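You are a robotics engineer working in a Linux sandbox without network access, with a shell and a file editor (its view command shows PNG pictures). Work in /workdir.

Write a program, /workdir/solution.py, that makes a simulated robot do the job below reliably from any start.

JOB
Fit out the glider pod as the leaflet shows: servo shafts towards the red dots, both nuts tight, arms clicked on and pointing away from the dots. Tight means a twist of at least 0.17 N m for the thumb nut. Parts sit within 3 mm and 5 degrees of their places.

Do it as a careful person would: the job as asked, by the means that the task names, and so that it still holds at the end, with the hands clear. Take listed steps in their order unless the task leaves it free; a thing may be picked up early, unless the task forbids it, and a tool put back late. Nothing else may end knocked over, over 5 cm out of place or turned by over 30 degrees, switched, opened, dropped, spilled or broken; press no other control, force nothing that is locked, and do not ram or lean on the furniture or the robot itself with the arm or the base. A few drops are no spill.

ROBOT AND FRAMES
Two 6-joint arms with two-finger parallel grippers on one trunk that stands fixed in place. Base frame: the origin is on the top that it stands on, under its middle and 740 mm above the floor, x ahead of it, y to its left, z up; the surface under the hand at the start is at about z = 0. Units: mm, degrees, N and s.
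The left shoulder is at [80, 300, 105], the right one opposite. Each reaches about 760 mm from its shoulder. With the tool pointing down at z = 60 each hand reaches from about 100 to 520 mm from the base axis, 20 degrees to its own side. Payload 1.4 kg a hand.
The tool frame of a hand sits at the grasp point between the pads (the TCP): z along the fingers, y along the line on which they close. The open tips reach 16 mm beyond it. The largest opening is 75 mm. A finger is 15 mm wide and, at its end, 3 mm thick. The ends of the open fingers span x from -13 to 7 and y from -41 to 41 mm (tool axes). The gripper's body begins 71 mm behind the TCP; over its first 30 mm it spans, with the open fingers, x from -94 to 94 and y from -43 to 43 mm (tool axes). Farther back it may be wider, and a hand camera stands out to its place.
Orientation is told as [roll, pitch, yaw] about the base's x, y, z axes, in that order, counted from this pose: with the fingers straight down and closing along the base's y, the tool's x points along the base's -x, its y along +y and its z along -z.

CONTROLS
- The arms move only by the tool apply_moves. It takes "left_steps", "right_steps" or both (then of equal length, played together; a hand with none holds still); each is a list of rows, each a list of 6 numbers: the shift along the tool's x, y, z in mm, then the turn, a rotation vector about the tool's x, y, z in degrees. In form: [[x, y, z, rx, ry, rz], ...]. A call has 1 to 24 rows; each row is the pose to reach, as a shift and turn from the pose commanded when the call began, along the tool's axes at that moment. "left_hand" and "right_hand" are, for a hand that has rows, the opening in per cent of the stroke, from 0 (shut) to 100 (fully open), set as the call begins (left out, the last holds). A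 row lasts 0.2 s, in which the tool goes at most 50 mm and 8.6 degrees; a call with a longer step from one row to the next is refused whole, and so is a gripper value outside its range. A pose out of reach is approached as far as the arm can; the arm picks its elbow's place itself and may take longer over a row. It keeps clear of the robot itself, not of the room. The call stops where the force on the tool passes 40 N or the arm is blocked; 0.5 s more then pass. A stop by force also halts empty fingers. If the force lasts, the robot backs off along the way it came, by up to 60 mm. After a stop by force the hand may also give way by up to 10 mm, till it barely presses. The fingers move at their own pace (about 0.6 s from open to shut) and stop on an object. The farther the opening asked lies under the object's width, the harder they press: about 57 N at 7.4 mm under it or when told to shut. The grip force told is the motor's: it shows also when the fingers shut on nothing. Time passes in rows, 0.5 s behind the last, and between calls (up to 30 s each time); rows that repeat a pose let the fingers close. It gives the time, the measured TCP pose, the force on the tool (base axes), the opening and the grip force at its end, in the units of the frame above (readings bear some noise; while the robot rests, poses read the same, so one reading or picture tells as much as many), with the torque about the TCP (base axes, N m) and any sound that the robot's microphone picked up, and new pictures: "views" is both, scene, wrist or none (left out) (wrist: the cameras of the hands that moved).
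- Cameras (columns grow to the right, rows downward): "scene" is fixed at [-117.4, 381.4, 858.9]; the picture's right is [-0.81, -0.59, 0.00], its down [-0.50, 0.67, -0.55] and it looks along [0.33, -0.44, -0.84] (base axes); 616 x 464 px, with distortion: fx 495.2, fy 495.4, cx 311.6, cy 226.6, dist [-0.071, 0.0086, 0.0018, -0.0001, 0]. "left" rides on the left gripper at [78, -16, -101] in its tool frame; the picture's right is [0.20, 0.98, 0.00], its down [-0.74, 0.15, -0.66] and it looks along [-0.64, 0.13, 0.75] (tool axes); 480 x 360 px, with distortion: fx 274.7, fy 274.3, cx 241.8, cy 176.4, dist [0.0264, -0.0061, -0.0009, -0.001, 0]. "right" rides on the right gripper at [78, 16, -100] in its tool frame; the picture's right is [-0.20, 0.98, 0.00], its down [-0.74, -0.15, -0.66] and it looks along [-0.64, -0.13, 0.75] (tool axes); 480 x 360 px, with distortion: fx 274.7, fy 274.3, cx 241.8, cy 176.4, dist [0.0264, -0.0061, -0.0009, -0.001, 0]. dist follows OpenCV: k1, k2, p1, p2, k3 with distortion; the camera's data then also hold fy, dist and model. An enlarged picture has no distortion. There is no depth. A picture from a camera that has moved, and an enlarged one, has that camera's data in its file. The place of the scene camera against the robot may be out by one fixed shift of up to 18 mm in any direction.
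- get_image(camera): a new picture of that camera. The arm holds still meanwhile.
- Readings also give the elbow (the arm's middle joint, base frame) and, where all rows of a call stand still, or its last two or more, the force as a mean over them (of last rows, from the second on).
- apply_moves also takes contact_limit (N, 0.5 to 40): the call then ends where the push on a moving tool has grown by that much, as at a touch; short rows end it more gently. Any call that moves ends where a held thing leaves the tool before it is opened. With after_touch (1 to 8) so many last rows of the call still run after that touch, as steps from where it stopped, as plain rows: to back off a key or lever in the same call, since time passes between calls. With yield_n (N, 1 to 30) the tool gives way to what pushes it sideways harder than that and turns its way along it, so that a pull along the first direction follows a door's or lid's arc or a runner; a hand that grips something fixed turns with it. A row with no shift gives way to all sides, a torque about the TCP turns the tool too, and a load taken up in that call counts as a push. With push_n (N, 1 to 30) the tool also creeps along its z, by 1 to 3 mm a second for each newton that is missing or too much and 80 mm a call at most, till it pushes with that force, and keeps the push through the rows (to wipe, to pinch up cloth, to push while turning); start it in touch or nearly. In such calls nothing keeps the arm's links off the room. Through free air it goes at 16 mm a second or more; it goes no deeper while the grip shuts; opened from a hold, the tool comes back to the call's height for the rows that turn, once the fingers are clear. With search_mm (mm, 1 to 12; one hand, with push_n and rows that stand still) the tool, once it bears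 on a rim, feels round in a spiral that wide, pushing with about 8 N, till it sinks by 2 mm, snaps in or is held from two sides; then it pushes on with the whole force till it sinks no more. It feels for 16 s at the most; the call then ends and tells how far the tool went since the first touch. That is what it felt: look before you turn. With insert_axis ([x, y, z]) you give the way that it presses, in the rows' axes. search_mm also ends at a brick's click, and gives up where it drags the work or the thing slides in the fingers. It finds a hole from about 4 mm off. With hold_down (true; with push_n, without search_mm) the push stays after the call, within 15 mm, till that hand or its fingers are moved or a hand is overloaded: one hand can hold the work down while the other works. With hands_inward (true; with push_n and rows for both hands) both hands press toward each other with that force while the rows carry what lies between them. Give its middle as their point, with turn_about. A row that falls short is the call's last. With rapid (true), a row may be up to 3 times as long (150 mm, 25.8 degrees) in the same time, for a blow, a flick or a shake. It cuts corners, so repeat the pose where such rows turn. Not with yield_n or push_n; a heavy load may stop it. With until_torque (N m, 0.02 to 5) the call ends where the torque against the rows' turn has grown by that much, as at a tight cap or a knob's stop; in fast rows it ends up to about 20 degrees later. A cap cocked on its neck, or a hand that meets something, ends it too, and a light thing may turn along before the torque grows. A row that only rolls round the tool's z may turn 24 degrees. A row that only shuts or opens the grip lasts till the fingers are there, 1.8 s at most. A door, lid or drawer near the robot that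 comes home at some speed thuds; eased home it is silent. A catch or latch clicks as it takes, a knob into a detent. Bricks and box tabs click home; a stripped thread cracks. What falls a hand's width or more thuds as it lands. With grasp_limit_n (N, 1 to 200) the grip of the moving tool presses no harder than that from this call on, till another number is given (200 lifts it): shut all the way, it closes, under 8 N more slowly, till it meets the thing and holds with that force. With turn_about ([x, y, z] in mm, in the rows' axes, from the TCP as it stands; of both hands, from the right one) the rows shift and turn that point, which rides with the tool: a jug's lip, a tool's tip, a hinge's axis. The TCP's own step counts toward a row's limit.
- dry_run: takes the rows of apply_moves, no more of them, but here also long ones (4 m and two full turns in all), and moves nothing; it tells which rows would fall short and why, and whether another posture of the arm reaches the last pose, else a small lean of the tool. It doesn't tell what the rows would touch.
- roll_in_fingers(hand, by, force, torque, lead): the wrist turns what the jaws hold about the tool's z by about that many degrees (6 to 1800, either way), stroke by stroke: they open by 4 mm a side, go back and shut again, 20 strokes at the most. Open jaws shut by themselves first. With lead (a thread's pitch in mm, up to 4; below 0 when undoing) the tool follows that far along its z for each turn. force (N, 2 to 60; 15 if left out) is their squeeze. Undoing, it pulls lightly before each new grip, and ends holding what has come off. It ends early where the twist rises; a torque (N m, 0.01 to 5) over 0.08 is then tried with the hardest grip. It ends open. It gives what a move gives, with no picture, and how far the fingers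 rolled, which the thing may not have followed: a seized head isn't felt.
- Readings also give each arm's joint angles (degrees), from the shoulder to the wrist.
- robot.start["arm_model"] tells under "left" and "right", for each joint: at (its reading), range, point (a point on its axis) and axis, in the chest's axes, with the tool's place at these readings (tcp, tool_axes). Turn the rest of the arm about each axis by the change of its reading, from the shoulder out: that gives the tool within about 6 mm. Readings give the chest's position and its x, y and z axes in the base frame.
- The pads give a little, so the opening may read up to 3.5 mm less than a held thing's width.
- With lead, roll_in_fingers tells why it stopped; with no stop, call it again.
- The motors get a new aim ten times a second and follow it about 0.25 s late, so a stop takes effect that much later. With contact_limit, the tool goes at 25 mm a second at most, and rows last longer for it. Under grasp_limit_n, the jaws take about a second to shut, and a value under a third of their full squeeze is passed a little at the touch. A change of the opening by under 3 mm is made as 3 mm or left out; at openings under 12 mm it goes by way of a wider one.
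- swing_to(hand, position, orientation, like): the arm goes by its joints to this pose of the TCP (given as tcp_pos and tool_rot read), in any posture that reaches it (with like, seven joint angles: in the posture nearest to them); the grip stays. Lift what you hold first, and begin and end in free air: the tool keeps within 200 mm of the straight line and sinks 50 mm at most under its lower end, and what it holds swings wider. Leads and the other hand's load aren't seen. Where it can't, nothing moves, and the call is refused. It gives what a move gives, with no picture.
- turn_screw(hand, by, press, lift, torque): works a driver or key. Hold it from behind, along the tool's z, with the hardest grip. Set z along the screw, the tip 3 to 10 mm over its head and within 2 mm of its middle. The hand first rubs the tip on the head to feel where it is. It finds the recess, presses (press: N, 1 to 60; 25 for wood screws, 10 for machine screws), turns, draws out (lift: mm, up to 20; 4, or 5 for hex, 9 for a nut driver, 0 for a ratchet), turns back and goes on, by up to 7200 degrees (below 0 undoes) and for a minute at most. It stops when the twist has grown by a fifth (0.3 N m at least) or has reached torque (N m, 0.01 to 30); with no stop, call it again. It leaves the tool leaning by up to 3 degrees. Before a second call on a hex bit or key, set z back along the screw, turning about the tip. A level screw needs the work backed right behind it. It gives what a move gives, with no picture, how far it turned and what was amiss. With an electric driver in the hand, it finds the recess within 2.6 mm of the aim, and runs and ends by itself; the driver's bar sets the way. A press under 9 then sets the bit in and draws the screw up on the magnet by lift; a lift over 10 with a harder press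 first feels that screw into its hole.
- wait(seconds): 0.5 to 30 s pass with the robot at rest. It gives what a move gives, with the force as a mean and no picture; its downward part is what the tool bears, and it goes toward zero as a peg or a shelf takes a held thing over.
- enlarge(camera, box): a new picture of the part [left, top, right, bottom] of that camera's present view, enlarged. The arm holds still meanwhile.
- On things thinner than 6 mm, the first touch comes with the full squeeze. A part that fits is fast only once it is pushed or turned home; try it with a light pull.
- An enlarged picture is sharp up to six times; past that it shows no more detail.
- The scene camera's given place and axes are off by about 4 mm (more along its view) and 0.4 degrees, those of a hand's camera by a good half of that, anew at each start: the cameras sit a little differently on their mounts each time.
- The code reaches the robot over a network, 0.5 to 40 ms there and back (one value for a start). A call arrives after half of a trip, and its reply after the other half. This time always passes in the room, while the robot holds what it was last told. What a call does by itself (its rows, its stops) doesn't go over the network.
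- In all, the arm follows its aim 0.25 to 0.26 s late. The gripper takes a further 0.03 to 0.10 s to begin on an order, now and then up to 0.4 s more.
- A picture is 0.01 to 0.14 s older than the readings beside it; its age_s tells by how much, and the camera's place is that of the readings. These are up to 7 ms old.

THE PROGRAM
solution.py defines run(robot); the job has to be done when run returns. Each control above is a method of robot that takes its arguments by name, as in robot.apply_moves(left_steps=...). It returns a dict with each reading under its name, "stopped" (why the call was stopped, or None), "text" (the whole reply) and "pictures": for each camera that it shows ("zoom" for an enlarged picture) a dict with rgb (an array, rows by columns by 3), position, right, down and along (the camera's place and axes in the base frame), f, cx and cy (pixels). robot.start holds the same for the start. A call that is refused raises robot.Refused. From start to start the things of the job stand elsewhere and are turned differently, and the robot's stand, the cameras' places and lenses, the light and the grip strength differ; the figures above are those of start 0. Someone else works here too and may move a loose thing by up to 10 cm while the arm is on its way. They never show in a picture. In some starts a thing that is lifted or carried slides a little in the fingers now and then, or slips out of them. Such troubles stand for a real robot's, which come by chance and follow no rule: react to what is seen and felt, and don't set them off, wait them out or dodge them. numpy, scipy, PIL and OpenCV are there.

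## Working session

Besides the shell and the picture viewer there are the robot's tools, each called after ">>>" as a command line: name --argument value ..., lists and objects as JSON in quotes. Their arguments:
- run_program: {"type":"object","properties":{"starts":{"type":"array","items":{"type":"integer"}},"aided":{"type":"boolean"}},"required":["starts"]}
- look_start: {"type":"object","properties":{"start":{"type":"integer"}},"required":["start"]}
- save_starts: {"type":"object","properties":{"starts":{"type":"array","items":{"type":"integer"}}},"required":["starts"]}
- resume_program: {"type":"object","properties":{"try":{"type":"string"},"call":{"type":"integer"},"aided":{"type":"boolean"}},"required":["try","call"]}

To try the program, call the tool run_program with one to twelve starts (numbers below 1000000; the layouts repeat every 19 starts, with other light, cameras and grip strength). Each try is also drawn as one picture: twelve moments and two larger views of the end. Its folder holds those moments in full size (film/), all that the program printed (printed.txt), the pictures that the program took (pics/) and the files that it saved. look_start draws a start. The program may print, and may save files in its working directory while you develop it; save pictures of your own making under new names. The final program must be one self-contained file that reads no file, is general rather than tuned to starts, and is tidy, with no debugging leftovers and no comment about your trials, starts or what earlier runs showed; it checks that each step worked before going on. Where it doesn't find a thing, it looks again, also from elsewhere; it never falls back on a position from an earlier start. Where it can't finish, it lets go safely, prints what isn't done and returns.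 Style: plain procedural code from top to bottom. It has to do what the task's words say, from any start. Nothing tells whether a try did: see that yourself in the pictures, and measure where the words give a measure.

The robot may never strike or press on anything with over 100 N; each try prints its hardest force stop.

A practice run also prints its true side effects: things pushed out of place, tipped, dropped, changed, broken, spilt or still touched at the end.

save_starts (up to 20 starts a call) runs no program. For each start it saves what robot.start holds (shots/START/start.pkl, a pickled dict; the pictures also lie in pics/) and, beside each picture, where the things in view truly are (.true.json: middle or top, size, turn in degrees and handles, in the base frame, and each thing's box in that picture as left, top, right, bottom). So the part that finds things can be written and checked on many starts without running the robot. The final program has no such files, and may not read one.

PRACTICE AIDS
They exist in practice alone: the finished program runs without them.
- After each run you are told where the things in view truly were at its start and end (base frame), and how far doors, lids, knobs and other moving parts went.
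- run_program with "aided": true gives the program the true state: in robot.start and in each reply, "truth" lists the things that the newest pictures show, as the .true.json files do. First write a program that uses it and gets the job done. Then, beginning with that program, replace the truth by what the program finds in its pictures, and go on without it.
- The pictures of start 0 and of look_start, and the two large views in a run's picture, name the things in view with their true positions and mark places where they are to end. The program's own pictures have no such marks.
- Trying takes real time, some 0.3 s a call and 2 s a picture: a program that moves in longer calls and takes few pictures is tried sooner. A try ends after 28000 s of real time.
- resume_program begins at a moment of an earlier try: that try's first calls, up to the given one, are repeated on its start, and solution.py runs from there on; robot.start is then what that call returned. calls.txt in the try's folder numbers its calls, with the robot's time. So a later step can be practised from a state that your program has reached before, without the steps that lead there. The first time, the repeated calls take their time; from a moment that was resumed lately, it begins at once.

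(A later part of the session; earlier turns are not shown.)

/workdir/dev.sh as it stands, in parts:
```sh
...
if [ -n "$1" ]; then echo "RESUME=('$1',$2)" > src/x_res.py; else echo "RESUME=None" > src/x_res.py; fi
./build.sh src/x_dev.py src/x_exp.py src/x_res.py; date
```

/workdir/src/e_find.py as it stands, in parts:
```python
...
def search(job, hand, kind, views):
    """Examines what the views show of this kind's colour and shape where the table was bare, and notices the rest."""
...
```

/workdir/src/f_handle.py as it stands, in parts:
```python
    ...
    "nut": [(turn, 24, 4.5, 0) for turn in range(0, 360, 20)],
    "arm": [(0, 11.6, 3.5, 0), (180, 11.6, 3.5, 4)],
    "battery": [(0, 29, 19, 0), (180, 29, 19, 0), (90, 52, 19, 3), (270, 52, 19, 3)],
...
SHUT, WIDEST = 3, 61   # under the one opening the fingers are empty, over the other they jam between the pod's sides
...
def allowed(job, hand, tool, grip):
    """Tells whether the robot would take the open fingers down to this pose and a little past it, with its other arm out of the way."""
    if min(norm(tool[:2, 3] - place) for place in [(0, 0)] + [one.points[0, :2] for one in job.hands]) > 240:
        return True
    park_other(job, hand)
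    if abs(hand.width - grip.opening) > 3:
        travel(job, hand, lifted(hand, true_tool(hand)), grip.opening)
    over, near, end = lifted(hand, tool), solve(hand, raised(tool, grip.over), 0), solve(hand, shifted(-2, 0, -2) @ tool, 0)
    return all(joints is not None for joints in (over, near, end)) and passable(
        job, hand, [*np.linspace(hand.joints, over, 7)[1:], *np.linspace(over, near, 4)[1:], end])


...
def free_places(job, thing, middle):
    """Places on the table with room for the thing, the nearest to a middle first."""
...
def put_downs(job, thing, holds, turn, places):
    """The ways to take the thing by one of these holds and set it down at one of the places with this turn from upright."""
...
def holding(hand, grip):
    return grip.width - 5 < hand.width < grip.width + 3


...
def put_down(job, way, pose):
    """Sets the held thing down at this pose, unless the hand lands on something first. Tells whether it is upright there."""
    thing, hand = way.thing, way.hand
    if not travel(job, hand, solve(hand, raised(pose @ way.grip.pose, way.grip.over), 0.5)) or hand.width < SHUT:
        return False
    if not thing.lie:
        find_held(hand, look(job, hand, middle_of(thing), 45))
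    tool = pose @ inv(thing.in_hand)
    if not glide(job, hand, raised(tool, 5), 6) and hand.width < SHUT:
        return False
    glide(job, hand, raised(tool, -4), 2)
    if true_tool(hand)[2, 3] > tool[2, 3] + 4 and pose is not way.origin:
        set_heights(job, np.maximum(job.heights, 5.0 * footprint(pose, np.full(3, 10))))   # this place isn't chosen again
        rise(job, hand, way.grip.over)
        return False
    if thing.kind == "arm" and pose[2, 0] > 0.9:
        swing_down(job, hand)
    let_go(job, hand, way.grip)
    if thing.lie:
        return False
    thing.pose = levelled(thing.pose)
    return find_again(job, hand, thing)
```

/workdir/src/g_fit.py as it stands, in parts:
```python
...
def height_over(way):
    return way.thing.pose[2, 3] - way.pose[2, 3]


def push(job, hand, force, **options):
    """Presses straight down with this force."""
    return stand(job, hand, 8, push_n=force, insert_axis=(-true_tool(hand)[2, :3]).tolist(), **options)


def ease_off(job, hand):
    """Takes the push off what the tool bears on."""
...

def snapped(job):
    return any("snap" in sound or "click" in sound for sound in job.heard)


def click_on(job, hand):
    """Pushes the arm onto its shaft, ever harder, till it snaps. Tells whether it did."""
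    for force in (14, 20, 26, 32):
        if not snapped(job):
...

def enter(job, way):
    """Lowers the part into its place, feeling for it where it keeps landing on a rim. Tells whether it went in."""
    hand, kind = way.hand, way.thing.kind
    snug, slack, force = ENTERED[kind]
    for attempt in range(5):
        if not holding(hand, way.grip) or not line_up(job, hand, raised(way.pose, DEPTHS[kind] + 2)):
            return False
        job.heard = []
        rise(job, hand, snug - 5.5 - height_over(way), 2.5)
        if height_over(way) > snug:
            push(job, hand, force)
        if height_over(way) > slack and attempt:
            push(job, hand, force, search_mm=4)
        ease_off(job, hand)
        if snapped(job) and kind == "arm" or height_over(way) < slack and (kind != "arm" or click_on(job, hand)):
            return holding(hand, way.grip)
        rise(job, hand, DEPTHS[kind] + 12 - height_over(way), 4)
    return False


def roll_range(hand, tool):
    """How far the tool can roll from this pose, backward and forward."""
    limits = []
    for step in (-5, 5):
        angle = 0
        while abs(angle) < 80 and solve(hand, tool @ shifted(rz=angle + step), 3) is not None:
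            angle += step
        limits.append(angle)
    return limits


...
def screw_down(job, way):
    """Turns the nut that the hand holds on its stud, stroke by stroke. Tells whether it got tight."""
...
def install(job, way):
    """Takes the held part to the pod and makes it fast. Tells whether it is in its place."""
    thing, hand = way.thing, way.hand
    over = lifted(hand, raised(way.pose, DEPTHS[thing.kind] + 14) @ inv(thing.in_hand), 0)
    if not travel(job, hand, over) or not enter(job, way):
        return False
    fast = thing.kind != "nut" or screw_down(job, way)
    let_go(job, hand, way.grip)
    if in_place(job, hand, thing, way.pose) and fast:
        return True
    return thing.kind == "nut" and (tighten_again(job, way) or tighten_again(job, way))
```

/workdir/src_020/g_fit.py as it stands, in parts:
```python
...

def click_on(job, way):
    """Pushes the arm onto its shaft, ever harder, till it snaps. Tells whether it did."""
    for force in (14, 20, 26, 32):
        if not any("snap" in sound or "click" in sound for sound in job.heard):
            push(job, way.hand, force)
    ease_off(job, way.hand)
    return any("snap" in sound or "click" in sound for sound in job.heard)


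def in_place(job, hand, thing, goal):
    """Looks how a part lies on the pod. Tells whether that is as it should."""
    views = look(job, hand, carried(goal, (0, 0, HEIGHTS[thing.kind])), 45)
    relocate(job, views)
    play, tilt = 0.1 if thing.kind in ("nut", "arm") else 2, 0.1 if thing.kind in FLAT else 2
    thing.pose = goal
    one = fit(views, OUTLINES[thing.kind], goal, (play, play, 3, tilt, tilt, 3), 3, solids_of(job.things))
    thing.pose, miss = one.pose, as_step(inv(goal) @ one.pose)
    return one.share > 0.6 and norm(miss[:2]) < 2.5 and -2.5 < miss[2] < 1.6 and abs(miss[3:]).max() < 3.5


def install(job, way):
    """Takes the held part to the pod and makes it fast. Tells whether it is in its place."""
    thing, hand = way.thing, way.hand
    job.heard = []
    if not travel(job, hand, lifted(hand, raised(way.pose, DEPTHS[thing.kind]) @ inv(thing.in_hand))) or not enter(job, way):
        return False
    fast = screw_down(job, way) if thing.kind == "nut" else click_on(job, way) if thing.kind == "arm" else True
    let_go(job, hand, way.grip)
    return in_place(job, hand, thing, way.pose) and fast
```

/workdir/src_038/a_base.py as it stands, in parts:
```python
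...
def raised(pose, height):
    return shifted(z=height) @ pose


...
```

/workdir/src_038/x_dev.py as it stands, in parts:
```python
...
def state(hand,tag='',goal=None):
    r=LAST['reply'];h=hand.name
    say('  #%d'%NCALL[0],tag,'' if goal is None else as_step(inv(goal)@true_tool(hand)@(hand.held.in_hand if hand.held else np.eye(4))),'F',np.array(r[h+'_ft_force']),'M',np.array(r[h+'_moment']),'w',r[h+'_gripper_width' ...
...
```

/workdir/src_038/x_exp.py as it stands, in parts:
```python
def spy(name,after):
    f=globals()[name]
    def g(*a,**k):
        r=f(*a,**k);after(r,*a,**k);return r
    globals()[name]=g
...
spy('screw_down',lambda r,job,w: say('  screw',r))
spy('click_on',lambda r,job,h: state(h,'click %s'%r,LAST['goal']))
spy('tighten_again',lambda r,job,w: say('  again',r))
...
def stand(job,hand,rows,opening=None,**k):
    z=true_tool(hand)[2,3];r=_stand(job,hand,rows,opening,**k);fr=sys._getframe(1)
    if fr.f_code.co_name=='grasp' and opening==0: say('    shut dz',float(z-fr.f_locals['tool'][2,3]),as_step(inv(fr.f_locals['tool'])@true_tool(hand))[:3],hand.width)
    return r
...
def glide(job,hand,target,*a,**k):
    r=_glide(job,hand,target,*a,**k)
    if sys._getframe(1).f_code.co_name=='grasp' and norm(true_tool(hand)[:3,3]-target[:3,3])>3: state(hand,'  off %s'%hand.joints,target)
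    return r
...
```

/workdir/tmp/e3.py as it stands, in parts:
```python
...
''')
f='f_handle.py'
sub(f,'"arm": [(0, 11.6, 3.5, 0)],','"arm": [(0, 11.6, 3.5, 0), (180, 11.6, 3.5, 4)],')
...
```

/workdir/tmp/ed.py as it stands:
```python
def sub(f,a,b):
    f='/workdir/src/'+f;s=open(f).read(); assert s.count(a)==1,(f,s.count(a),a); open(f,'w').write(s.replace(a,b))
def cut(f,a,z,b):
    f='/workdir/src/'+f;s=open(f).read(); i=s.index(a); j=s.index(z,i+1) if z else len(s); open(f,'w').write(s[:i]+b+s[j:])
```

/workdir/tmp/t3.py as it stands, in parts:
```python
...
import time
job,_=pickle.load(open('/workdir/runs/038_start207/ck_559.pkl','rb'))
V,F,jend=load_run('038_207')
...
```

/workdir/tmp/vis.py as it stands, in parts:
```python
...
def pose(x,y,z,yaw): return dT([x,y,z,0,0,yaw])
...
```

View /workdir/tmp/a.png

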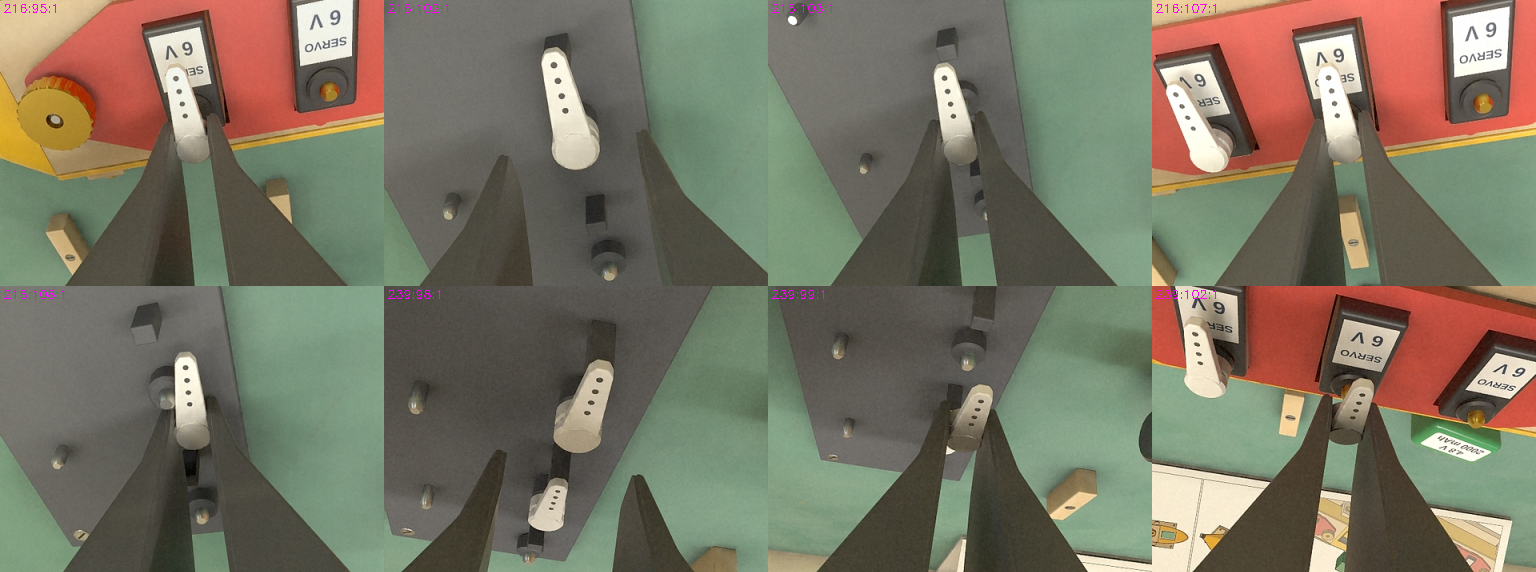

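```bash
cd /workdir && export OMP_NUM_THREADS=1 && cat > tmp/snap.py <<'E'
import glob,re,sys,numpy as np
rows=[]
for d in sorted(sum([glob.glob(f'/workdir/runs/{r}_start*') for r in sys.argv[1:]],[])):
    kind=None;snap=False;cur=[];hdr=''
    for l in open(d+'/log.txt'):
        if l.startswith('WAY'): kind=l.split()[2];hdr=d.split('/')[-1][4:]+' '+' '.join(l.split()[3:6]);cur=[]
        if kind!='arm': continue
        if 'shut dz' in l: dz=l.split('[')[1].split(']')[0].split()[2]
        if 'heard: snap' in l: snap=True
        m=re.search(r'push (\d+)\s+(\{.*\})?\s*\[(.*?)\] F \[(.*?)\] M \[(.*?)\]',l)
        if m:
            p=np.array(m[3].split(),float);F=np.array(m[4].split(),float)
            cur.append('%s%s z%.1f t%.1f F%.0f'%(m[1],'S' if snap else '',p[2],np.hypot(p[3],p[4]),F[2]));snap=False
        if ' enter ' in l or (l.startswith('END') and cur): print(hdr,'dz',dz,' | '.join(cur));cur=[]
E
python tmp/snap.py 038 040
```

```text
start200 right 11.60 0 dz 0.52 14 z-0.1 t1.5 F11 | 20S z-2.2 t2.6 F19
start200 right 11.60 12 dz 0.07 14 z-1.7 t2.0 F12 | 20S z-3.5 t3.6 F18
start200 right 11.60 12 dz 0.54 8 z-1.0 t1.7 F4 | 14 z-1.8 t3.0 F12 | 20S z-3.9 t4.4 F18
start201 right 11.60 12 dz -0.34 14 z-0.4 t2.5 F13 | 20S z-2.2 t4.1 F19
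start201 left 11.60 24 dz -0.5 14 z-0.5 t1.7 F14 | 20S z-1.9 t2.4 F19
start201 left 11.60 24 dz 0.74 14 z-0.1 t2.0 F14 | 20S z-2.1 t2.7 F20
start202 right 11.60 12 dz 1.29 8 z-0.8 t0.9 F8 | 14 z-1.5 t1.9 F13 | 20S z-3.5 t3.2 F18
start202 right 11.60 12 dz 0.3 8 z-0.7 t1.5 F9 | 14 z-1.8 t2.6 F14 | 20S z-3.6 t3.9 F18
start202 left 11.60 12 dz -0.19 14 z-0.9 t1.1 F14 | 20S z-2.5 t1.7 F20
start203 right 11.60 0 dz 1.64 14 z-1.3 t1.8 F13 | 20S z-3.4 t3.0 F18
start203 right 11.60 0 dz -0.36 14 z-2.0 t2.4 F10 | 20S z-4.0 t3.9 F16
start203 right 11.60 12 dz 1.3 8 z-1.4 t1.6 F7 | 14 z-2.2 t2.8 F11 | 20S z-4.1 t4.1 F18
start204 right 11.60 0 dz 1. 14 z-0.4 t1.4 F15 | 20S z-1.5 t2.1 F19
start204 right 11.60 0 dz 0.13 14 z-0.5 t1.4 F13 | 20S z-2.1 t2.4 F19
start204 right 11.60 0 dz 1.59 14 z-0.4 t1.7 F13 | 20S z-2.1 t3.1 F18
start205 right 11.60 0 dz 0.69 14 z-1.0 t1.1 F14 | 20S z-2.4 t1.9 F19
start205 right 11.60 0 dz 0.06 14 z-1.4 t1.4 F13 | 20S z-3.0 t1.8 F22
start205 right 11.60 -12 dz 0.38 14 z-0.5 t1.4 F12 | 20S z-2.3 t2.1 F18
start206 right 11.60 0 dz 0.41 14 z-0.2 t0.9 F13 | 20S z-2.6 t1.7 F19
start206 right 11.60 0 dz 0.03 14 z-0.8 t1.5 F12 | 20S z-3.1 t2.4 F18
start206 right 11.60 0 dz 0.15 14 z-0.8 t1.3 F12 | 20S z-3.3 t2.3 F17
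start208 right 11.60 0 dz -1.11 14 z0.0 t1.6 F12 | 20S z-2.2 t2.6 F19
start208 right 11.60 0 dz 0.58 14 z-0.3 t1.9 F14 | 20S z-2.1 t2.9 F18
start208 right 11.60 0 dz 1.28 14 z-0.3 t2.3 F12 | 20S z-2.2 t3.3 F17
start209 right 11.60 0 dz 0.33 14 z-0.3 t0.9 F13 | 20S z-2.0 t1.7 F19
start209 right 11.60 0 dz 0.32 14 z-0.7 t1.1 F13 | 20S z-2.2 t2.1 F19
start209 right 11.60 0 dz -0.59 14 z-1.0 t1.3 F13 | 20S z-2.6 t2.3 F18
start210 right 11.60 0 dz 0.57 14 z-0.3 t1.8 F11 | 20S z-2.2 t2.7 F18
start210 right 11.60 0 dz 1.24 14 z-0.4 t1.9 F12 | 20S z-2.2 t3.4 F18
start210 right 11.60 12 dz 1. 14 z-0.7 t2.1 F12 | 20S z-3.0 t3.6 F18
start211 right 11.60 0 dz 0.81 14 z0.1 t2.4 F11 | 20S z-1.7 t3.3 F18
start211 right 11.60 0 dz 0.55 14 z-0.4 t2.3 F9 | 20S z-2.2 t3.8 F18
start211 right 11.60 0 dz 1.89 14 z-0.1 t2.2 F11 | 20S z-2.1 t3.4 F18
start204 right 11.60 0 dz -0.71 14 z-0.1 t1.2 F13 | 20S z-1.6 t2.0 F19
start204 right 11.60 0 dz -0.04 14 z-0.3 t1.7 F11 | 20S z-1.6 t2.3 F19
start204 right 11.60 0 dz -0.02 14 z-0.0 t1.6 F13 | 20S z-1.6 t2.7 F17
start209 right 11.60 0 dz 0.53 14 z-0.6 t1.2 F14 | 20S z-1.7 t1.6 F20
start209 right 11.60 0 dz 1. 8 z2.8 t1.4 F8 | 14 z-0.8 t1.1 F13 | 20S z-2.3 t2.1 F19
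start209 right 11.60 0 dz -0.51 14 z0.4 t1.7 F12 | 20S z-1.6 t3.0 F17
start212 right 11.60 0 dz 0.43 14 z-0.3 t0.6 F14 | 20S z-1.9 t1.2 F20
start212 right 11.60 0 dz 0.41 14 z-0.9 t1.1 F14 | 20S z-2.2 t1.7 F20
start212 right 11.60 -24 dz 0.28 14 z-3.3 t1.6 F13 | 20S z-5.1 t2.0 F19
start213 right 11.60 0 dz 1.83 14 z-0.0 t0.9 F13 | 20S z-1.4 t1.8 F19
start213 right 11.60 0 dz 1.75 14 z-0.3 t1.1 F12 | 20S z-1.8 t1.9 F18
start213 right 11.60 0 dz 0.11 14 z-0.1 t1.4 F12 | 20S z-2.2 t2.3 F19
start214 right 11.60 0 dz 0.04 14S z-1.6 t0.9 F12
start214 right 11.60 0 dz 0.71 14 z-0.4 t1.7 F12 | 20S z-1.9 t2.4 F18
start214 right 11.60 0 dz 0.61 14 z-0.2 t2.0 F10 | 20S z-2.0 t3.0 F18
start215 right 11.60 0 dz 1.12 14 z0.0 t2.2 F12 | 20S z-1.6 t3.2 F18
start215 right 11.60 0 dz 1.03 14 z-0.2 t2.9 F10 | 20S z-2.1 t4.4 F18
start215 right 11.60 12 dz 0.48 8 z3.3 t1.9 F9 | 14 z-0.8 t2.6 F11 | 20S z-2.7 t4.3 F19
start216 right 11.60 0 dz 1.32 14 z-0.4 t1.4 F12 | 20S z-2.1 t2.2 F18
start216 right 11.60 0 dz 1.99 14 z-1.4 t2.0 F10 | 20 z-2.1 t3.4 F17 | 26 z-2.9 t4.6 F24
start217 right 11.60 0 dz 1.59 14 z-1.0 t1.1 F13 | 20S z-2.6 t1.8 F19
start217 right 11.60 0 dz 1.15 14S z-1.1 t1.3 F12 | 20S z-2.9 t2.1 F18
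start217 right 11.60 0 dz 0.41 14 z-0.9 t1.2 F13 | 20S z-2.8 t2.2 F18
start218 right 11.60 12 dz 1.28 8 z-0.1 t1.1 F7 | 14 z-1.3 t2.5 F13 | 20S z-2.9 t3.8 F19
start218 right 11.60 12 dz 1.02 14 z-1.6 t2.2 F10 | 20S z-3.8 t3.7 F17
start218 left 11.60 24 dz 0.91 14 z-0.1 t1.5 F13 | 20S z-2.6 t2.2 F20
start239 right 11.60 12 dz 1.45 14 z-0.8 t2.2 F10 | 20S z-2.5 t3.8 F16
start239 left 11.60 24 dz 1.63 14 z0.6 t1.6 F14 | 20 z0.1 t2.5 F20 | 26 z-3.1 t3.1 F26
```

```bash
cd /workdir && export OMP_NUM_THREADS=1 && grep -n "#704" runs/040_start239/log.txt | cut -c1-700; sed -n '698,708p' runs/040_start239/calls.txt; ls runs/040_start239/film; grep -n -B8 -A12 "pop" runs/040_start217/log.txt | cut -c1-160 | grep -v find_held
```

```text
407:  #704 apply_moves STOP stopped in row 9 (left hand): the force on the tool passed its limit at 45 N (the readings are from after the stop); the commanded pose is now the measured one stopped in row 9 (left hand): the force on the tool passed its limit at 45 N (the readings are from after the stop); the commanded pose is now the measured one
408:  #704 put False at [ 304. -133.   15.]  F [-0.1 -0.6  7.8] M [ 0.03  0.07 -0.05] w 11.20 53.60 t 1052.70
698 1041.0 s apply_moves
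699 1043.1 s apply_moves
700 1045.2 s apply_moves
701 1047.4 s apply_moves
702 1050.5 s dry_run
703 1052.7 s apply_moves
704 1054.8 s dry_run
705 1060.1 s apply_moves
706 1061.6 s apply_moves
707 1062.7 s wait
708 1062.7 s get_image
00_0s.png
01_38s.png
02_79s.png
03_119s.png
04_178s.png
05_252s.png
06_346s.png
07_476s.png
08_665s.png
09_786s.png
10_922s.png
11_1076s.png
379-    v94 relocate sh 0.87 415 [-0.06 -0.08  0.07 -0.05 -0.03  0.03]
380-  #819 lined True [ 0.08 -0.51 -0.53  0.07 -0.02  0.07] F [0.3 0.1 0. ] M [-0.01  0.01  0.02] w 11.30 58.40 t 981.50
381-  #824 push 14  [ 0.75  0.48 -0.98  0.87 -0.7  -0.11] F [ 2.2  0.9 13.3] M [-0.2   0.11  0.  ] w 11.30 58.80 t 987.70
382-  #825 apply_moves   heard: snap
383-  #825 push 20  [ 0.38  0.41 -2.63  1.29 -1.28 -0.08] F [ 1.4  0.4 19. ] M [-0.35  0.23  0.05] w 11.20 58.50 t 989.90
384:  #829 apply_moves   heard: pop
385-  #830 click True [ 0.55  0.1  -0.97  0.99 -0.69 -0.11] F [-3.6 -3.1  2.4] M [ 0.02 -0.01  0.03] w 11.30 58.60 t 995.10
386-  #830 enter True [ 0.55  0.1  -0.97  0.99 -0.69 -0.11] F [-3.6 -3.1  2.4] M [ 0.02 -0.01  0.03] w 11.30 58.60 t 995.10
387-  #831 apply_moves   heard: snap
388-    v95 relocate sh 0.85 411 [ 0.52  0.45 -0.06  0.23 -0.1  -0.15]
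389-    v95 in_place sh 0.81 81 [ 0.01 -0.06  0.59  0.01  0.02 -0.01]
390-    v95 in_place sh 0.81 81 [ 0.01 -0.06  0.59  0.01  0.02 -0.03]
391-  in_place True [ 0.01 -0.06  0.59  0.01  0.02 -0.01]
392-CK 835
393-WAY #839 arm right 11.60 0 True [ 353.24 -323.14   16.62] 1.17 
394-    v96 find_again sh 0.89 89 [ 1.25  1.39 -1.9   0.    0.    0.97]
395-    v96 find_again sh 0.89 89 [ 1.25  1.39 -1.88  0.    0.    0.96]
396-    v96 find_again sh 0.89 89 [ 0.57  0.01 -1.04  0.    0.    0.09]
```

View /workdir/runs/040_start239/film.png

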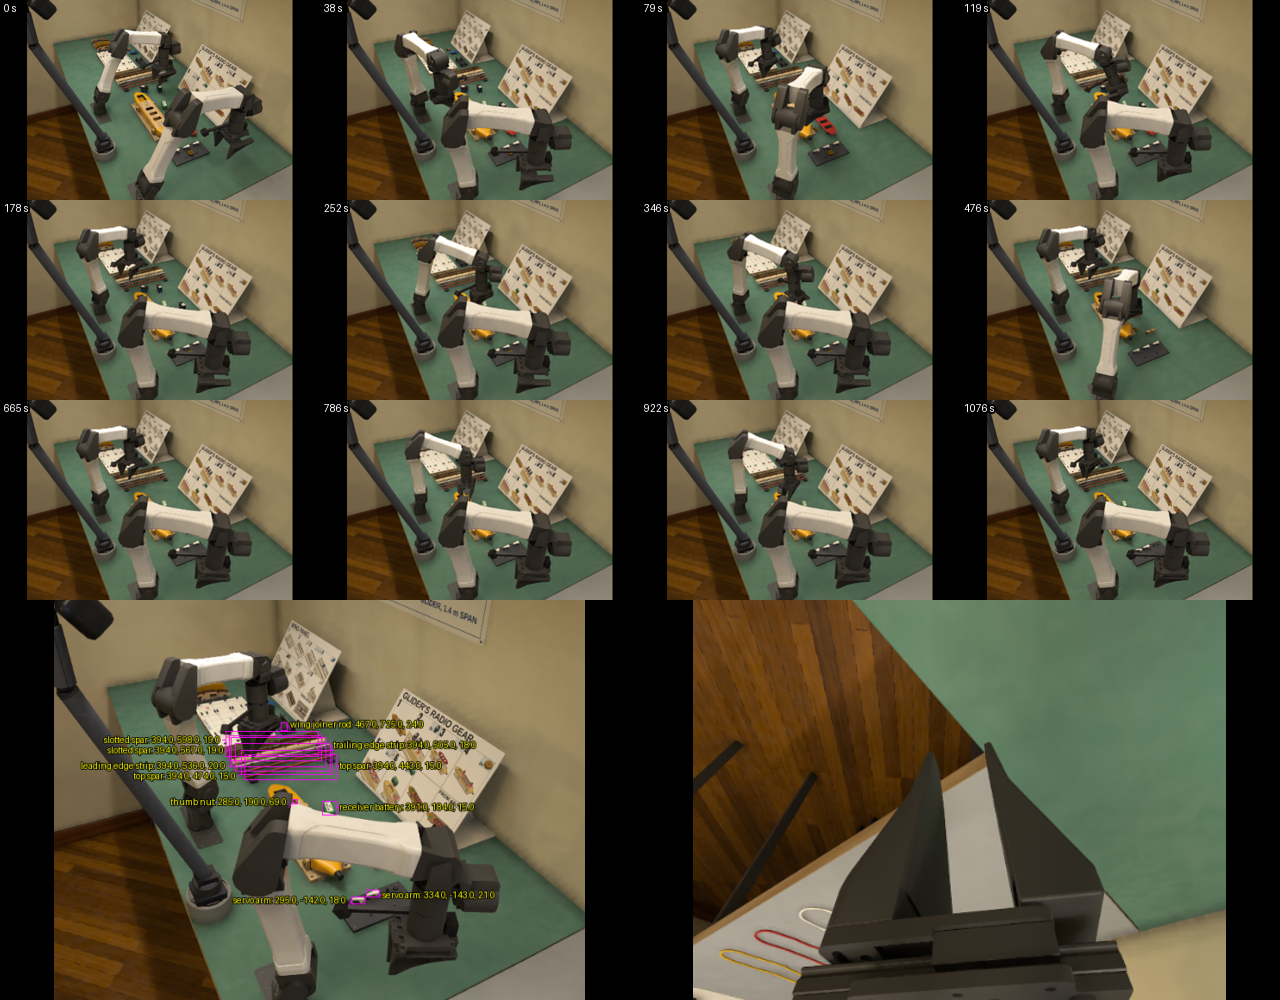

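```bash
cd /workdir && export OMP_NUM_THREADS=1 && cat > tmp/snap2.py <<'E'
import glob,re,sys,numpy as np
R=[]
for d in sorted(sum([glob.glob(f'/workdir/runs/{r}_start*') for r in sys.argv[1:]],[])):
    kind=None
    for l in open(d+'/log.txt'):
        if l.startswith('WAY'): kind=l.split()[2];hdr=d.split('/')[-1][9:]+' '+l.split()[3][0]+l.split()[5];H={};done=False
        if kind!='arm' or done: continue
        m=re.search(r'v(\d+) find_held sh (\S+) \d+ \[(.*?)\]',l)
        if m: H.setdefault(m[1],[]).append((float(m[2]),np.array(m[3].split(),float)))
        if 'shut dz' in l: dz=float(l.split('[')[1].split(']')[0].split()[2])
        m=re.search(r'push (14)\s+(\{.*\})?\s*\[(.*?)\] F \[(.*?)\] M \[(.*?)\]',l)
        if m:
            p=np.array(m[3].split(),float);F=np.array(m[4].split(),float);h=list(H.values());done=True
            R.append((p[2]+0.12*F[2],'%s dz %.1f first %.2f x%.1f second %.2f z%.1f p%.1f | later '%(hdr,dz,h[0][0][0],h[0][0][1][0],h[0][1][0],h[0][1][1][2],h[0][1][1][4])+' '.join('%.2f/z%.1f/p%.1f'%(x[1][0]-x[0][0],x[1][1][2],x[1][1][4]) for x in h[1:4])))
for z,s in sorted(R): print('%.1f'%z,s)
E
python tmp/snap2.py 038 040
```

```text
-1.7 212 r-24 dz 0.3 first 0.72 x-0.1 second 0.88 z2.8 p3.4 | later 0.16/z3.9/p-0.2 0.11/z3.8/p-0.2 0.08/z3.1/p2.4
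-0.9 203 r12 dz 1.3 first 0.73 x0.2 second 0.74 z-1.8 p0.3 | later 0.00/z-1.5/p-0.3 -0.01/z0.5/p-0.8 0.00/z-1.7/p0.5
-0.8 203 r0 dz -0.4 first 0.82 x0.0 second 0.82 z-1.3 p1.2 | later 0.07/z-1.0/p3.3 0.08/z-1.1/p3.3 0.03/z0.3/p2.0
-0.4 200 r12 dz 0.5 first 0.78 x-0.2 second 0.78 z-2.2 p1.2 | later 0.03/z-2.2/p-0.4 0.04/z-2.2/p1.7 0.02/z-3.0/p0.5
-0.3 218 r12 dz 1.0 first 0.74 x-0.4 second 0.76 z-1.4 p1.0 | later 0.09/z-2.0/p-0.2 -0.01/z-1.7/p0.3 0.02/z-2.0/p-0.5
-0.3 200 r12 dz 0.1 first 0.70 x0.3 second 0.73 z-2.4 p1.3 | later 0.02/z-2.2/p0.3 0.03/z-2.3/p1.0 0.03/z-2.7/p0.7
-0.2 202 r12 dz 0.3 first 0.78 x-0.5 second 0.76 z-1.1 p0.5 | later 0.12/z2.3/p-3.0 0.03/z1.0/p-1.8 0.01/z1.1/p-0.9
-0.2 216 r0 dz 2.0 first 0.89 x0.5 second 0.88 z-0.8 p0.8 | later 0.03/z0.0/p1.6 0.03/z0.1/p1.3 0.04/z0.1/p1.6
-0.1 214 r0 dz 0.0 first 0.75 x-0.6 second 0.79 z-2.3 p2.1 | later 0.07/z-1.4/p4.6 0.04/z-1.0/p3.8 -0.04/z0.6/p1.7
0.1 202 r12 dz 1.3 first 0.72 x-0.5 second 0.71 z-1.5 p0.4 | later 0.02/z1.7/p-2.0 0.03/z2.1/p-2.6 -0.02/z1.7/p-2.1
0.1 205 r0 dz 0.1 first 0.86 x-0.1 second 0.85 z-1.1 p1.7 | later 0.04/z-0.5/p2.8 0.08/z-0.1/p2.5 0.03/z0.3/p2.4
0.3 218 r12 dz 1.3 first 0.72 x-0.2 second 0.74 z-0.7 p2.4 | later -0.01/z-0.8/p1.9 0.05/z-0.8/p2.5 0.01/z-1.1/p-0.7
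0.3 217 r0 dz 1.1 first 0.82 x0.1 second 0.83 z-0.6 p0.8 | later 0.06/z-0.2/p4.5 0.07/z0.0/p3.1 0.05/z-0.1/p3.3
0.3 203 r0 dz 1.6 first 0.77 x0.3 second 0.78 z-0.4 p3.3 | later 0.03/z-0.8/p2.7 0.04/z0.1/p1.5 -0.01/z0.6/p0.8
0.4 239 r12 dz 1.4 first 0.71 x-0.2 second 0.72 z-2.1 p0.6 | later 0.03/z-0.7/p-1.1 0.07/z-1.1/p-0.5 0.01/z-0.6/p-0.6
0.5 215 r12 dz 0.5 first 0.82 x-0.5 second 0.82 z-2.2 p1.3 | later 0.01/z-1.6/p0.5 0.03/z-3.0/p3.4 0.02/z-1.6/p1.4
0.5 209 r0 dz -0.6 first 0.87 x-0.1 second 0.87 z-0.6 p0.1 | later 0.04/z0.5/p2.6 0.06/z0.4/p2.1 0.03/z0.3/p2.1
0.6 217 r0 dz 1.6 first 0.79 x0.1 second 0.82 z-0.8 p2.8 | later 0.04/z-0.7/p4.4 0.01/z-0.7/p5.0 -0.02/z-0.9/p4.5
0.6 206 r0 dz 0.0 first 0.86 x-0.1 second 0.87 z0.5 p0.4 | later 0.02/z0.1/p0.2 0.01/z0.7/p1.1 0.02/z1.0/p0.9
0.6 211 r0 dz 0.6 first 0.76 x0.2 second 0.77 z-1.5 p1.9 | later 0.06/z-0.2/p3.4 0.03/z0.0/p3.9 0.04/z0.0/p3.1
0.6 206 r0 dz 0.1 first 0.84 x-0.0 second 0.84 z-0.2 p1.9 | later -0.01/z-0.8/p2.7 -0.02/z0.3/p1.4 -0.04/z-0.7/p2.0
0.6 217 r0 dz 0.4 first 0.85 x-0.1 second 0.85 z-0.9 p1.4 | later 0.07/z-0.5/p3.6 0.07/z0.1/p3.5 0.06/z-0.3/p3.3
0.7 205 r0 dz 0.7 first 0.74 x0.2 second 0.79 z-0.5 p4.0 | later 0.05/z0.1/p3.1 0.02/z0.0/p2.7 -0.01/z0.4/p3.1
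0.7 210 r12 dz 1.0 first 0.74 x-0.7 second 0.75 z-1.7 p1.6 | later 0.00/z-1.6/p1.4 0.04/z-2.5/p0.4 -0.01/z-1.5/p1.6
0.7 212 r0 dz 0.4 first 0.88 x0.1 second 0.86 z-0.7 p0.5 | later -0.02/z0.1/p0.7 0.00/z0.0/p0.8 -0.01/z0.1/p0.4
0.8 209 r0 dz 1.0 first 0.71 x0.2 second 0.78 z-0.6 p3.8 | later 0.06/z-0.4/p2.7 0.01/z-0.2/p2.9 0.00/z0.6/p-0.2
0.8 209 r0 dz 0.3 first 0.81 x0.1 second 0.82 z-1.2 p0.9 | later -0.01/z-1.2/p3.0 -0.03/z-0.3/p1.3 0.06/z0.3/p1.4
0.8 202 l12 dz -0.2 first 0.88 x-0.1 second 0.86 z-1.5 p1.0 | later 0.03/z-2.6/p-0.9 0.00/z-2.2/p0.1 0.02/z-2.1/p0.2
0.9 205 r-12 dz 0.4 first 0.74 x0.1 second 0.88 z1.1 p3.1 | later 0.07/z0.3/p-6.3 0.18/z4.3/p-2.3 0.16/z4.3/p-2.3
1.0 215 r0 dz 1.0 first 0.86 x-0.3 second 0.88 z-0.7 p1.1 | later -0.01/z0.0/p2.7 0.02/z0.5/p2.6 0.09/z0.6/p2.6
1.0 210 r0 dz 1.2 first 0.85 x0.1 second 0.82 z-1.2 p1.0 | later 0.01/z-0.8/p3.1 0.00/z-0.6/p2.9 0.00/z-0.4/p3.4
1.0 214 r0 dz 0.6 first 0.71 x0.4 second 0.75 z-0.4 p5.5 | later 0.07/z0.0/p3.1 0.11/z0.9/p3.5 0.06/z0.3/p2.8
1.0 210 r0 dz 0.6 first 0.72 x-0.0 second 0.79 z-0.3 p4.0 | later 0.03/z-0.6/p3.2 0.04/z-0.4/p2.9 0.03/z0.1/p2.6
1.0 204 r0 dz -0.0 first 0.82 x0.5 second 0.83 z-0.3 p0.8 | later 0.07/z0.5/p1.0 0.05/z0.5/p1.4 0.01/z0.9/p0.4
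1.0 204 r0 dz 0.1 first 0.85 x0.2 second 0.85 z-1.0 p0.8 | later 0.08/z0.2/p1.9 0.05/z0.7/p1.7 0.04/z0.3/p2.5
1.1 209 r0 dz 0.5 first 0.77 x-0.4 second 0.76 z-1.0 p0.4 | later 0.00/z-0.7/p3.2 0.00/z0.5/p1.7 -0.02/z1.1/p0.6
1.1 214 r0 dz 0.7 first 0.83 x-0.1 second 0.85 z-0.6 p1.0 | later 0.05/z-0.0/p3.2 0.00/z0.1/p2.0 0.00/z0.3/p2.9
1.1 216 r0 dz 1.3 first 0.74 x0.4 second 0.78 z0.1 p2.6 | later 0.10/z0.1/p2.5 0.08/z1.5/p1.9 0.14/z0.7/p2.2
1.1 201 r12 dz -0.3 first 0.71 x0.3 second 0.71 z-1.0 p0.2 | later -0.01/z-1.2/p2.3 0.03/z-0.3/p-0.1 -0.01/z0.2/p-0.4
1.1 204 r0 dz 1.6 first 0.76 x0.6 second 0.74 z-0.3 p2.8 | later 0.06/z-0.4/p3.6 0.03/z-0.2/p3.3 0.02/z1.1/p3.5
1.1 208 r0 dz 1.3 first 0.82 x0.7 second 0.82 z-0.2 p0.9 | later 0.06/z0.5/p1.4 -0.01/z0.1/p0.8 0.16/z1.1/p1.9
1.2 201 l24 dz -0.5 first 0.77 x0.4 second 0.75 z-1.1 p0.5 | later 0.00/z-1.4/p0.3 0.01/z-2.3/p0.4 0.02/z-1.9/p0.4
1.2 213 r0 dz 1.8 first 0.74 x0.1 second 0.79 z-0.8 p3.9 | later 0.01/z-0.3/p4.2 0.06/z-1.0/p4.7 0.02/z-0.0/p3.5
1.2 211 r0 dz 1.9 first 0.71 x-0.4 second 0.71 z-0.1 p4.0 | later 0.00/z-0.6/p5.6 -0.03/z-1.5/p0.3 0.01/z0.1/p3.4
1.2 209 r0 dz 0.3 first 0.82 x0.4 second 0.78 z0.0 p2.0 | later 0.05/z0.6/p2.0 0.05/z0.4/p2.6 0.09/z1.5/p0.9
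1.2 200 r0 dz 0.5 first 0.74 x0.0 second 0.76 z-0.3 p3.7 | later 0.12/z-0.1/p3.7 0.11/z0.6/p2.4 0.06/z1.2/p2.0
1.3 213 r0 dz 0.1 first 0.82 x0.3 second 0.81 z-1.1 p1.8 | later 0.07/z-0.9/p4.4 0.05/z-0.6/p4.0 0.07/z0.9/p3.0
1.3 211 r0 dz 0.8 first 0.81 x-0.1 second 0.85 z-1.2 p2.3 | later 0.04/z-0.3/p4.9 0.07/z-0.8/p4.4 0.05/z-0.1/p-3.4
1.3 208 r0 dz 0.6 first 0.80 x0.5 second 0.82 z-0.0 p0.4 | later 0.11/z0.7/p2.4 0.11/z1.1/p2.3 0.10/z1.0/p2.1
1.4 206 r0 dz 0.4 first 0.74 x0.2 second 0.74 z0.3 p4.6 | later 0.06/z0.3/p4.4 0.06/z0.8/p3.2 0.11/z0.5/p3.5
1.4 204 r0 dz 1.0 first 0.79 x-0.0 second 0.78 z-0.8 p0.4 | later 0.03/z-0.2/p3.0 0.02/z-0.1/p2.6 0.01/z-0.1/p2.7
1.4 212 r0 dz 0.4 first 0.76 x0.1 second 0.81 z-0.4 p1.9 | later 0.03/z0.5/p2.2 0.03/z1.1/p1.0 0.07/z1.8/p0.8
1.4 215 r0 dz 1.1 first 0.78 x-0.1 second 0.76 z-0.8 p0.3 | later -0.01/z-0.1/p4.0 0.01/z0.2/p3.6 0.04/z0.9/p3.0
1.4 218 l24 dz 0.9 first 0.74 x-0.5 second 0.72 z-1.8 p0.3 | later 0.01/z-1.3/p-0.6 -0.01/z-1.1/p-0.7 0.00/z-1.7/p-0.0
1.5 208 r0 dz -1.1 first 0.75 x0.0 second 0.75 z0.8 p4.3 | later 0.07/z-0.1/p3.2 0.09/z0.5/p2.4 0.06/z0.8/p1.9
1.5 204 r0 dz -0.0 first 0.74 x-0.1 second 0.78 z0.5 p2.9 | later 0.07/z0.7/p3.0 0.08/z0.6/p2.9 0.02/z0.6/p2.9
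1.5 204 r0 dz -0.7 first 0.80 x-0.3 second 0.80 z-0.6 p0.4 | later 0.06/z-0.1/p3.3 0.05/z1.1/p3.1 -0.04/z0.8/p2.9
1.6 213 r0 dz 1.8 first 0.82 x-0.1 second 0.87 z-0.6 p1.5 | later 0.04/z-0.5/p4.8 -0.01/z0.1/p3.6 -0.01/z0.8/p3.0
1.6 201 l24 dz 0.7 first 0.69 x-0.7 second 0.72 z-1.7 p-1.2 | later 0.04/z-1.4/p-1.2 0.03/z-1.2/p-1.4 0.04/z-1.2/p-1.3
1.9 209 r0 dz -0.5 first 0.82 x0.3 second 0.82 z0.3 p-0.1 | later 0.07/z1.0/p2.5 0.06/z1.0/p2.5 0.06/z1.4/p0.9
2.2 239 l24 dz 1.6 first 0.67 x-1.3 second 0.77 z-3.2 p-0.7 | later 0.00/z0.2/p-0.2 0.02/z-0.1/p-0.1 0.00/z-0.2/p-0.1
```

```bash
cd /workdir/tmp && python - <<'E'
from ed import *
cut('g_fit.py','def snapped(job):','def enter','''def snapped(job):
    """Tells whether a servo arm was heard to snap on, and not to pop off after that."""
    sounds = " ".join(job.heard)
    return max(sounds.rfind("snap"), sounds.rfind("click")) > sounds.rfind("pop")


''')
sub('g_fit.py','''        if snapped(job) and kind == "arm" or height_over(way) < slack and (kind != "arm" or click_on(job, hand)):
''','''        if snapped(job) and kind == "arm" or height_over(way) < slack:
''')
sub('g_fit.py','''def roll_range(hand, tool):''','''def click_on(job, way):
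    """Pushes the arm down its shaft till it snaps, if need be with the fingers higher up on it. Tells whether it stays snapped."""
    hand = way.hand
    hand.held, way.thing.state = None, "loose"
    for higher in (0, 3, 4.5, 3):
        if higher:
            glide(job, hand, raised(way.pose, higher) @ way.grip.pose, 2)
            stand(job, hand, 1, 0)
        for force, options in ((14, {}), (20, {}), (8, {"search_mm": 3}), (20, {}), (27, {})):
            if not snapped(job) and holding(hand, way.grip):
                push(job, hand, force, **options)
        ease_off(job, hand)
        stand(job, hand, 1, way.grip.width + 12)
        if snapped(job):
            return True
    return False


def roll_range(hand, tool):''')
sub('g_fit.py','''    fast = thing.kind != "nut" or screw_down(job, way)
''','''    fast = screw_down(job, way) if thing.kind == "nut" else click_on(job, way) if thing.kind == "arm" else True
''')
sub('f_handle.py','"arm": [(0, 11.6, 3.5, 0), (180, 11.6, 3.5, 4)]','"arm": [(0, 11.6, 4.5, 0), (180, 11.6, 4.5, 4)]')
sub('f_handle.py','    if abs(hand.width - grip.opening) > 3:','    if abs(hand.width - grip.opening) > 3 and not hand.held:')
sub('h_main.py','''    thing, hand = way.thing, way.hand
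    for _ in range(2):
''','''    thing, hand = way.thing, way.hand
    if hand.held and hand.width > SHUT:
        ease_off(job, hand)
        if thing.kind == "arm" and not thing.lie:   # it is safer on the table than on its holder's thin peg
            spares = put_downs(job, thing, [(0, hand, way.grip)], (0, 0, 0), free_places(job, thing, thing.pose[:3, 3]))
            way.origin = next((spare.pose for spare in spares), way.origin)
    for _ in range(2):
''')
sub('x_exp.py',"spy('click_on',lambda r,job,h: state(h,'click %s'%r,LAST['goal']))","spy('click_on',lambda r,job,w: state(w.hand,'click %s'%r,LAST['goal']@w.grip.pose))")
E
export OMP_NUM_THREADS=1; ls ../runs/040_start207/*.pkl; sed -i 's/038_start207\/ck_559/040_start207\/ck_549/; s/038_207/040_207/' t3.py; grep -n "CK\|stock" ../runs/040_start207/log.txt | cut -c1-300;  sed -n '/WAY #228/,$p' ../runs/040_start237/log.txt | cut -c1-260
```

```text
../runs/040_start207/ck_121.pkl
../runs/040_start207/ck_176.pkl
../runs/040_start207/ck_234.pkl
../runs/040_start207/ck_307.pkl
../runs/040_start207/ck_360.pkl
../runs/040_start207/ck_549.pkl
../runs/040_start207/views.pkl
5:stock [('pod', 185, 3), ('servo', 250, 300), ('servo', 316, 126), ('battery', 286, 218), ('servo', 256, 114), ('nut', 125, -200), ('nut', 137, -360), ('arm', 198, -243), ('arm', 250, -241), ('frame', 317, -80), ('arm', 303, -240)]
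6:CK 121
40:CK 176
73:CK 234
132:CK 307
186:CK 360
264:CK 549
WAY #228 servo left 20 0 True [360.55 315.28   0.53] -106.96 
    v56 find_again sh 0.94 131 [ 1.25  0.64 -0.74  0.   -0.01 -0.36]
    v56 find_again sh 0.94 132 [ 1.27  0.65 -0.77  0.   -0.01 -0.37]
    v56 find_again sh 0.95 133 [ 0.26  0.13 -1.26  0.   -0.01  0.03]
  #235 near True [   3.8    4.1  112.7   61.7   89.6 -103.8] [-0.79  2.47 -1.68 -0.4   0.33  0.32] F [1.1 0.8 1.3] M [ 0.02  0.08 -0.02] w 40.10 0.10 t 290.20
    v57 find_again sh 0.90 119 [-0.49  0.15 -0.1   0.   -0.   -0.03]
    v57 find_again sh 0.91 120 [-0.49  0.15 -0.09  0.   -0.   -0.01]
    v57 find_again sh 0.91 120 [ 0.11  0.05 -0.48  0.   -0.   -0.14]
    v57 find_again sh 0.91 120 [ 0.12  0.03 -0.53  0.   -0.   -0.17]
    shut dz -0.21 [ 0.32 -0.23  0.11] 19.00
    v58 find_held sh 0.87 113 [ 0.72  0.16 -0.01 -0.1  -0.45  0.02]
    v58 find_held sh 0.87 113 [ 0.73  0.16 -0.01 -0.14 -0.44  0.01]
    v58 find_held sh 0.88 114 [ 0.69  0.1  -5.99 -0.15 -0.46  0.02]
  #245 pick True  F [ 0.8 -0.3 -1.4] M [ 0.03 -0.01 -0.02] w 19.00 55.00 t 296.90
  low 14 27 27 27 27 14 14 14 14 33 33 33 43 70 70 70 70 70 70 70 70
  #247 apply_moves STOP stopped in row 6 (left hand): the held thing left the tool; the commanded pose is now the measured one stopped in row 6 (left hand): the held thing left the tool; the commanded pose is now the measured one
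    lie search 2 servo (90, 0, 0) sh 0.75 at [360. 314.  10.]
    lie examine 3 servo (90, 0, 0) sh 0.84 at [359. 315.  10.]
  around [('battery', 492, 162, 0), ('frame', 413, 6, 17), ('nut', 484, -103, -2), ('nut', 346, -290, -2), ('arm', 390, -154, 15), ('arm', 340, -151, 16), ('arm', 288, -153, 16), ('servo~', 359, 315, 10)]
CK 279
  survey left
  survey right
  survey left
  survey right
  survey left
  survey right
END 431
```

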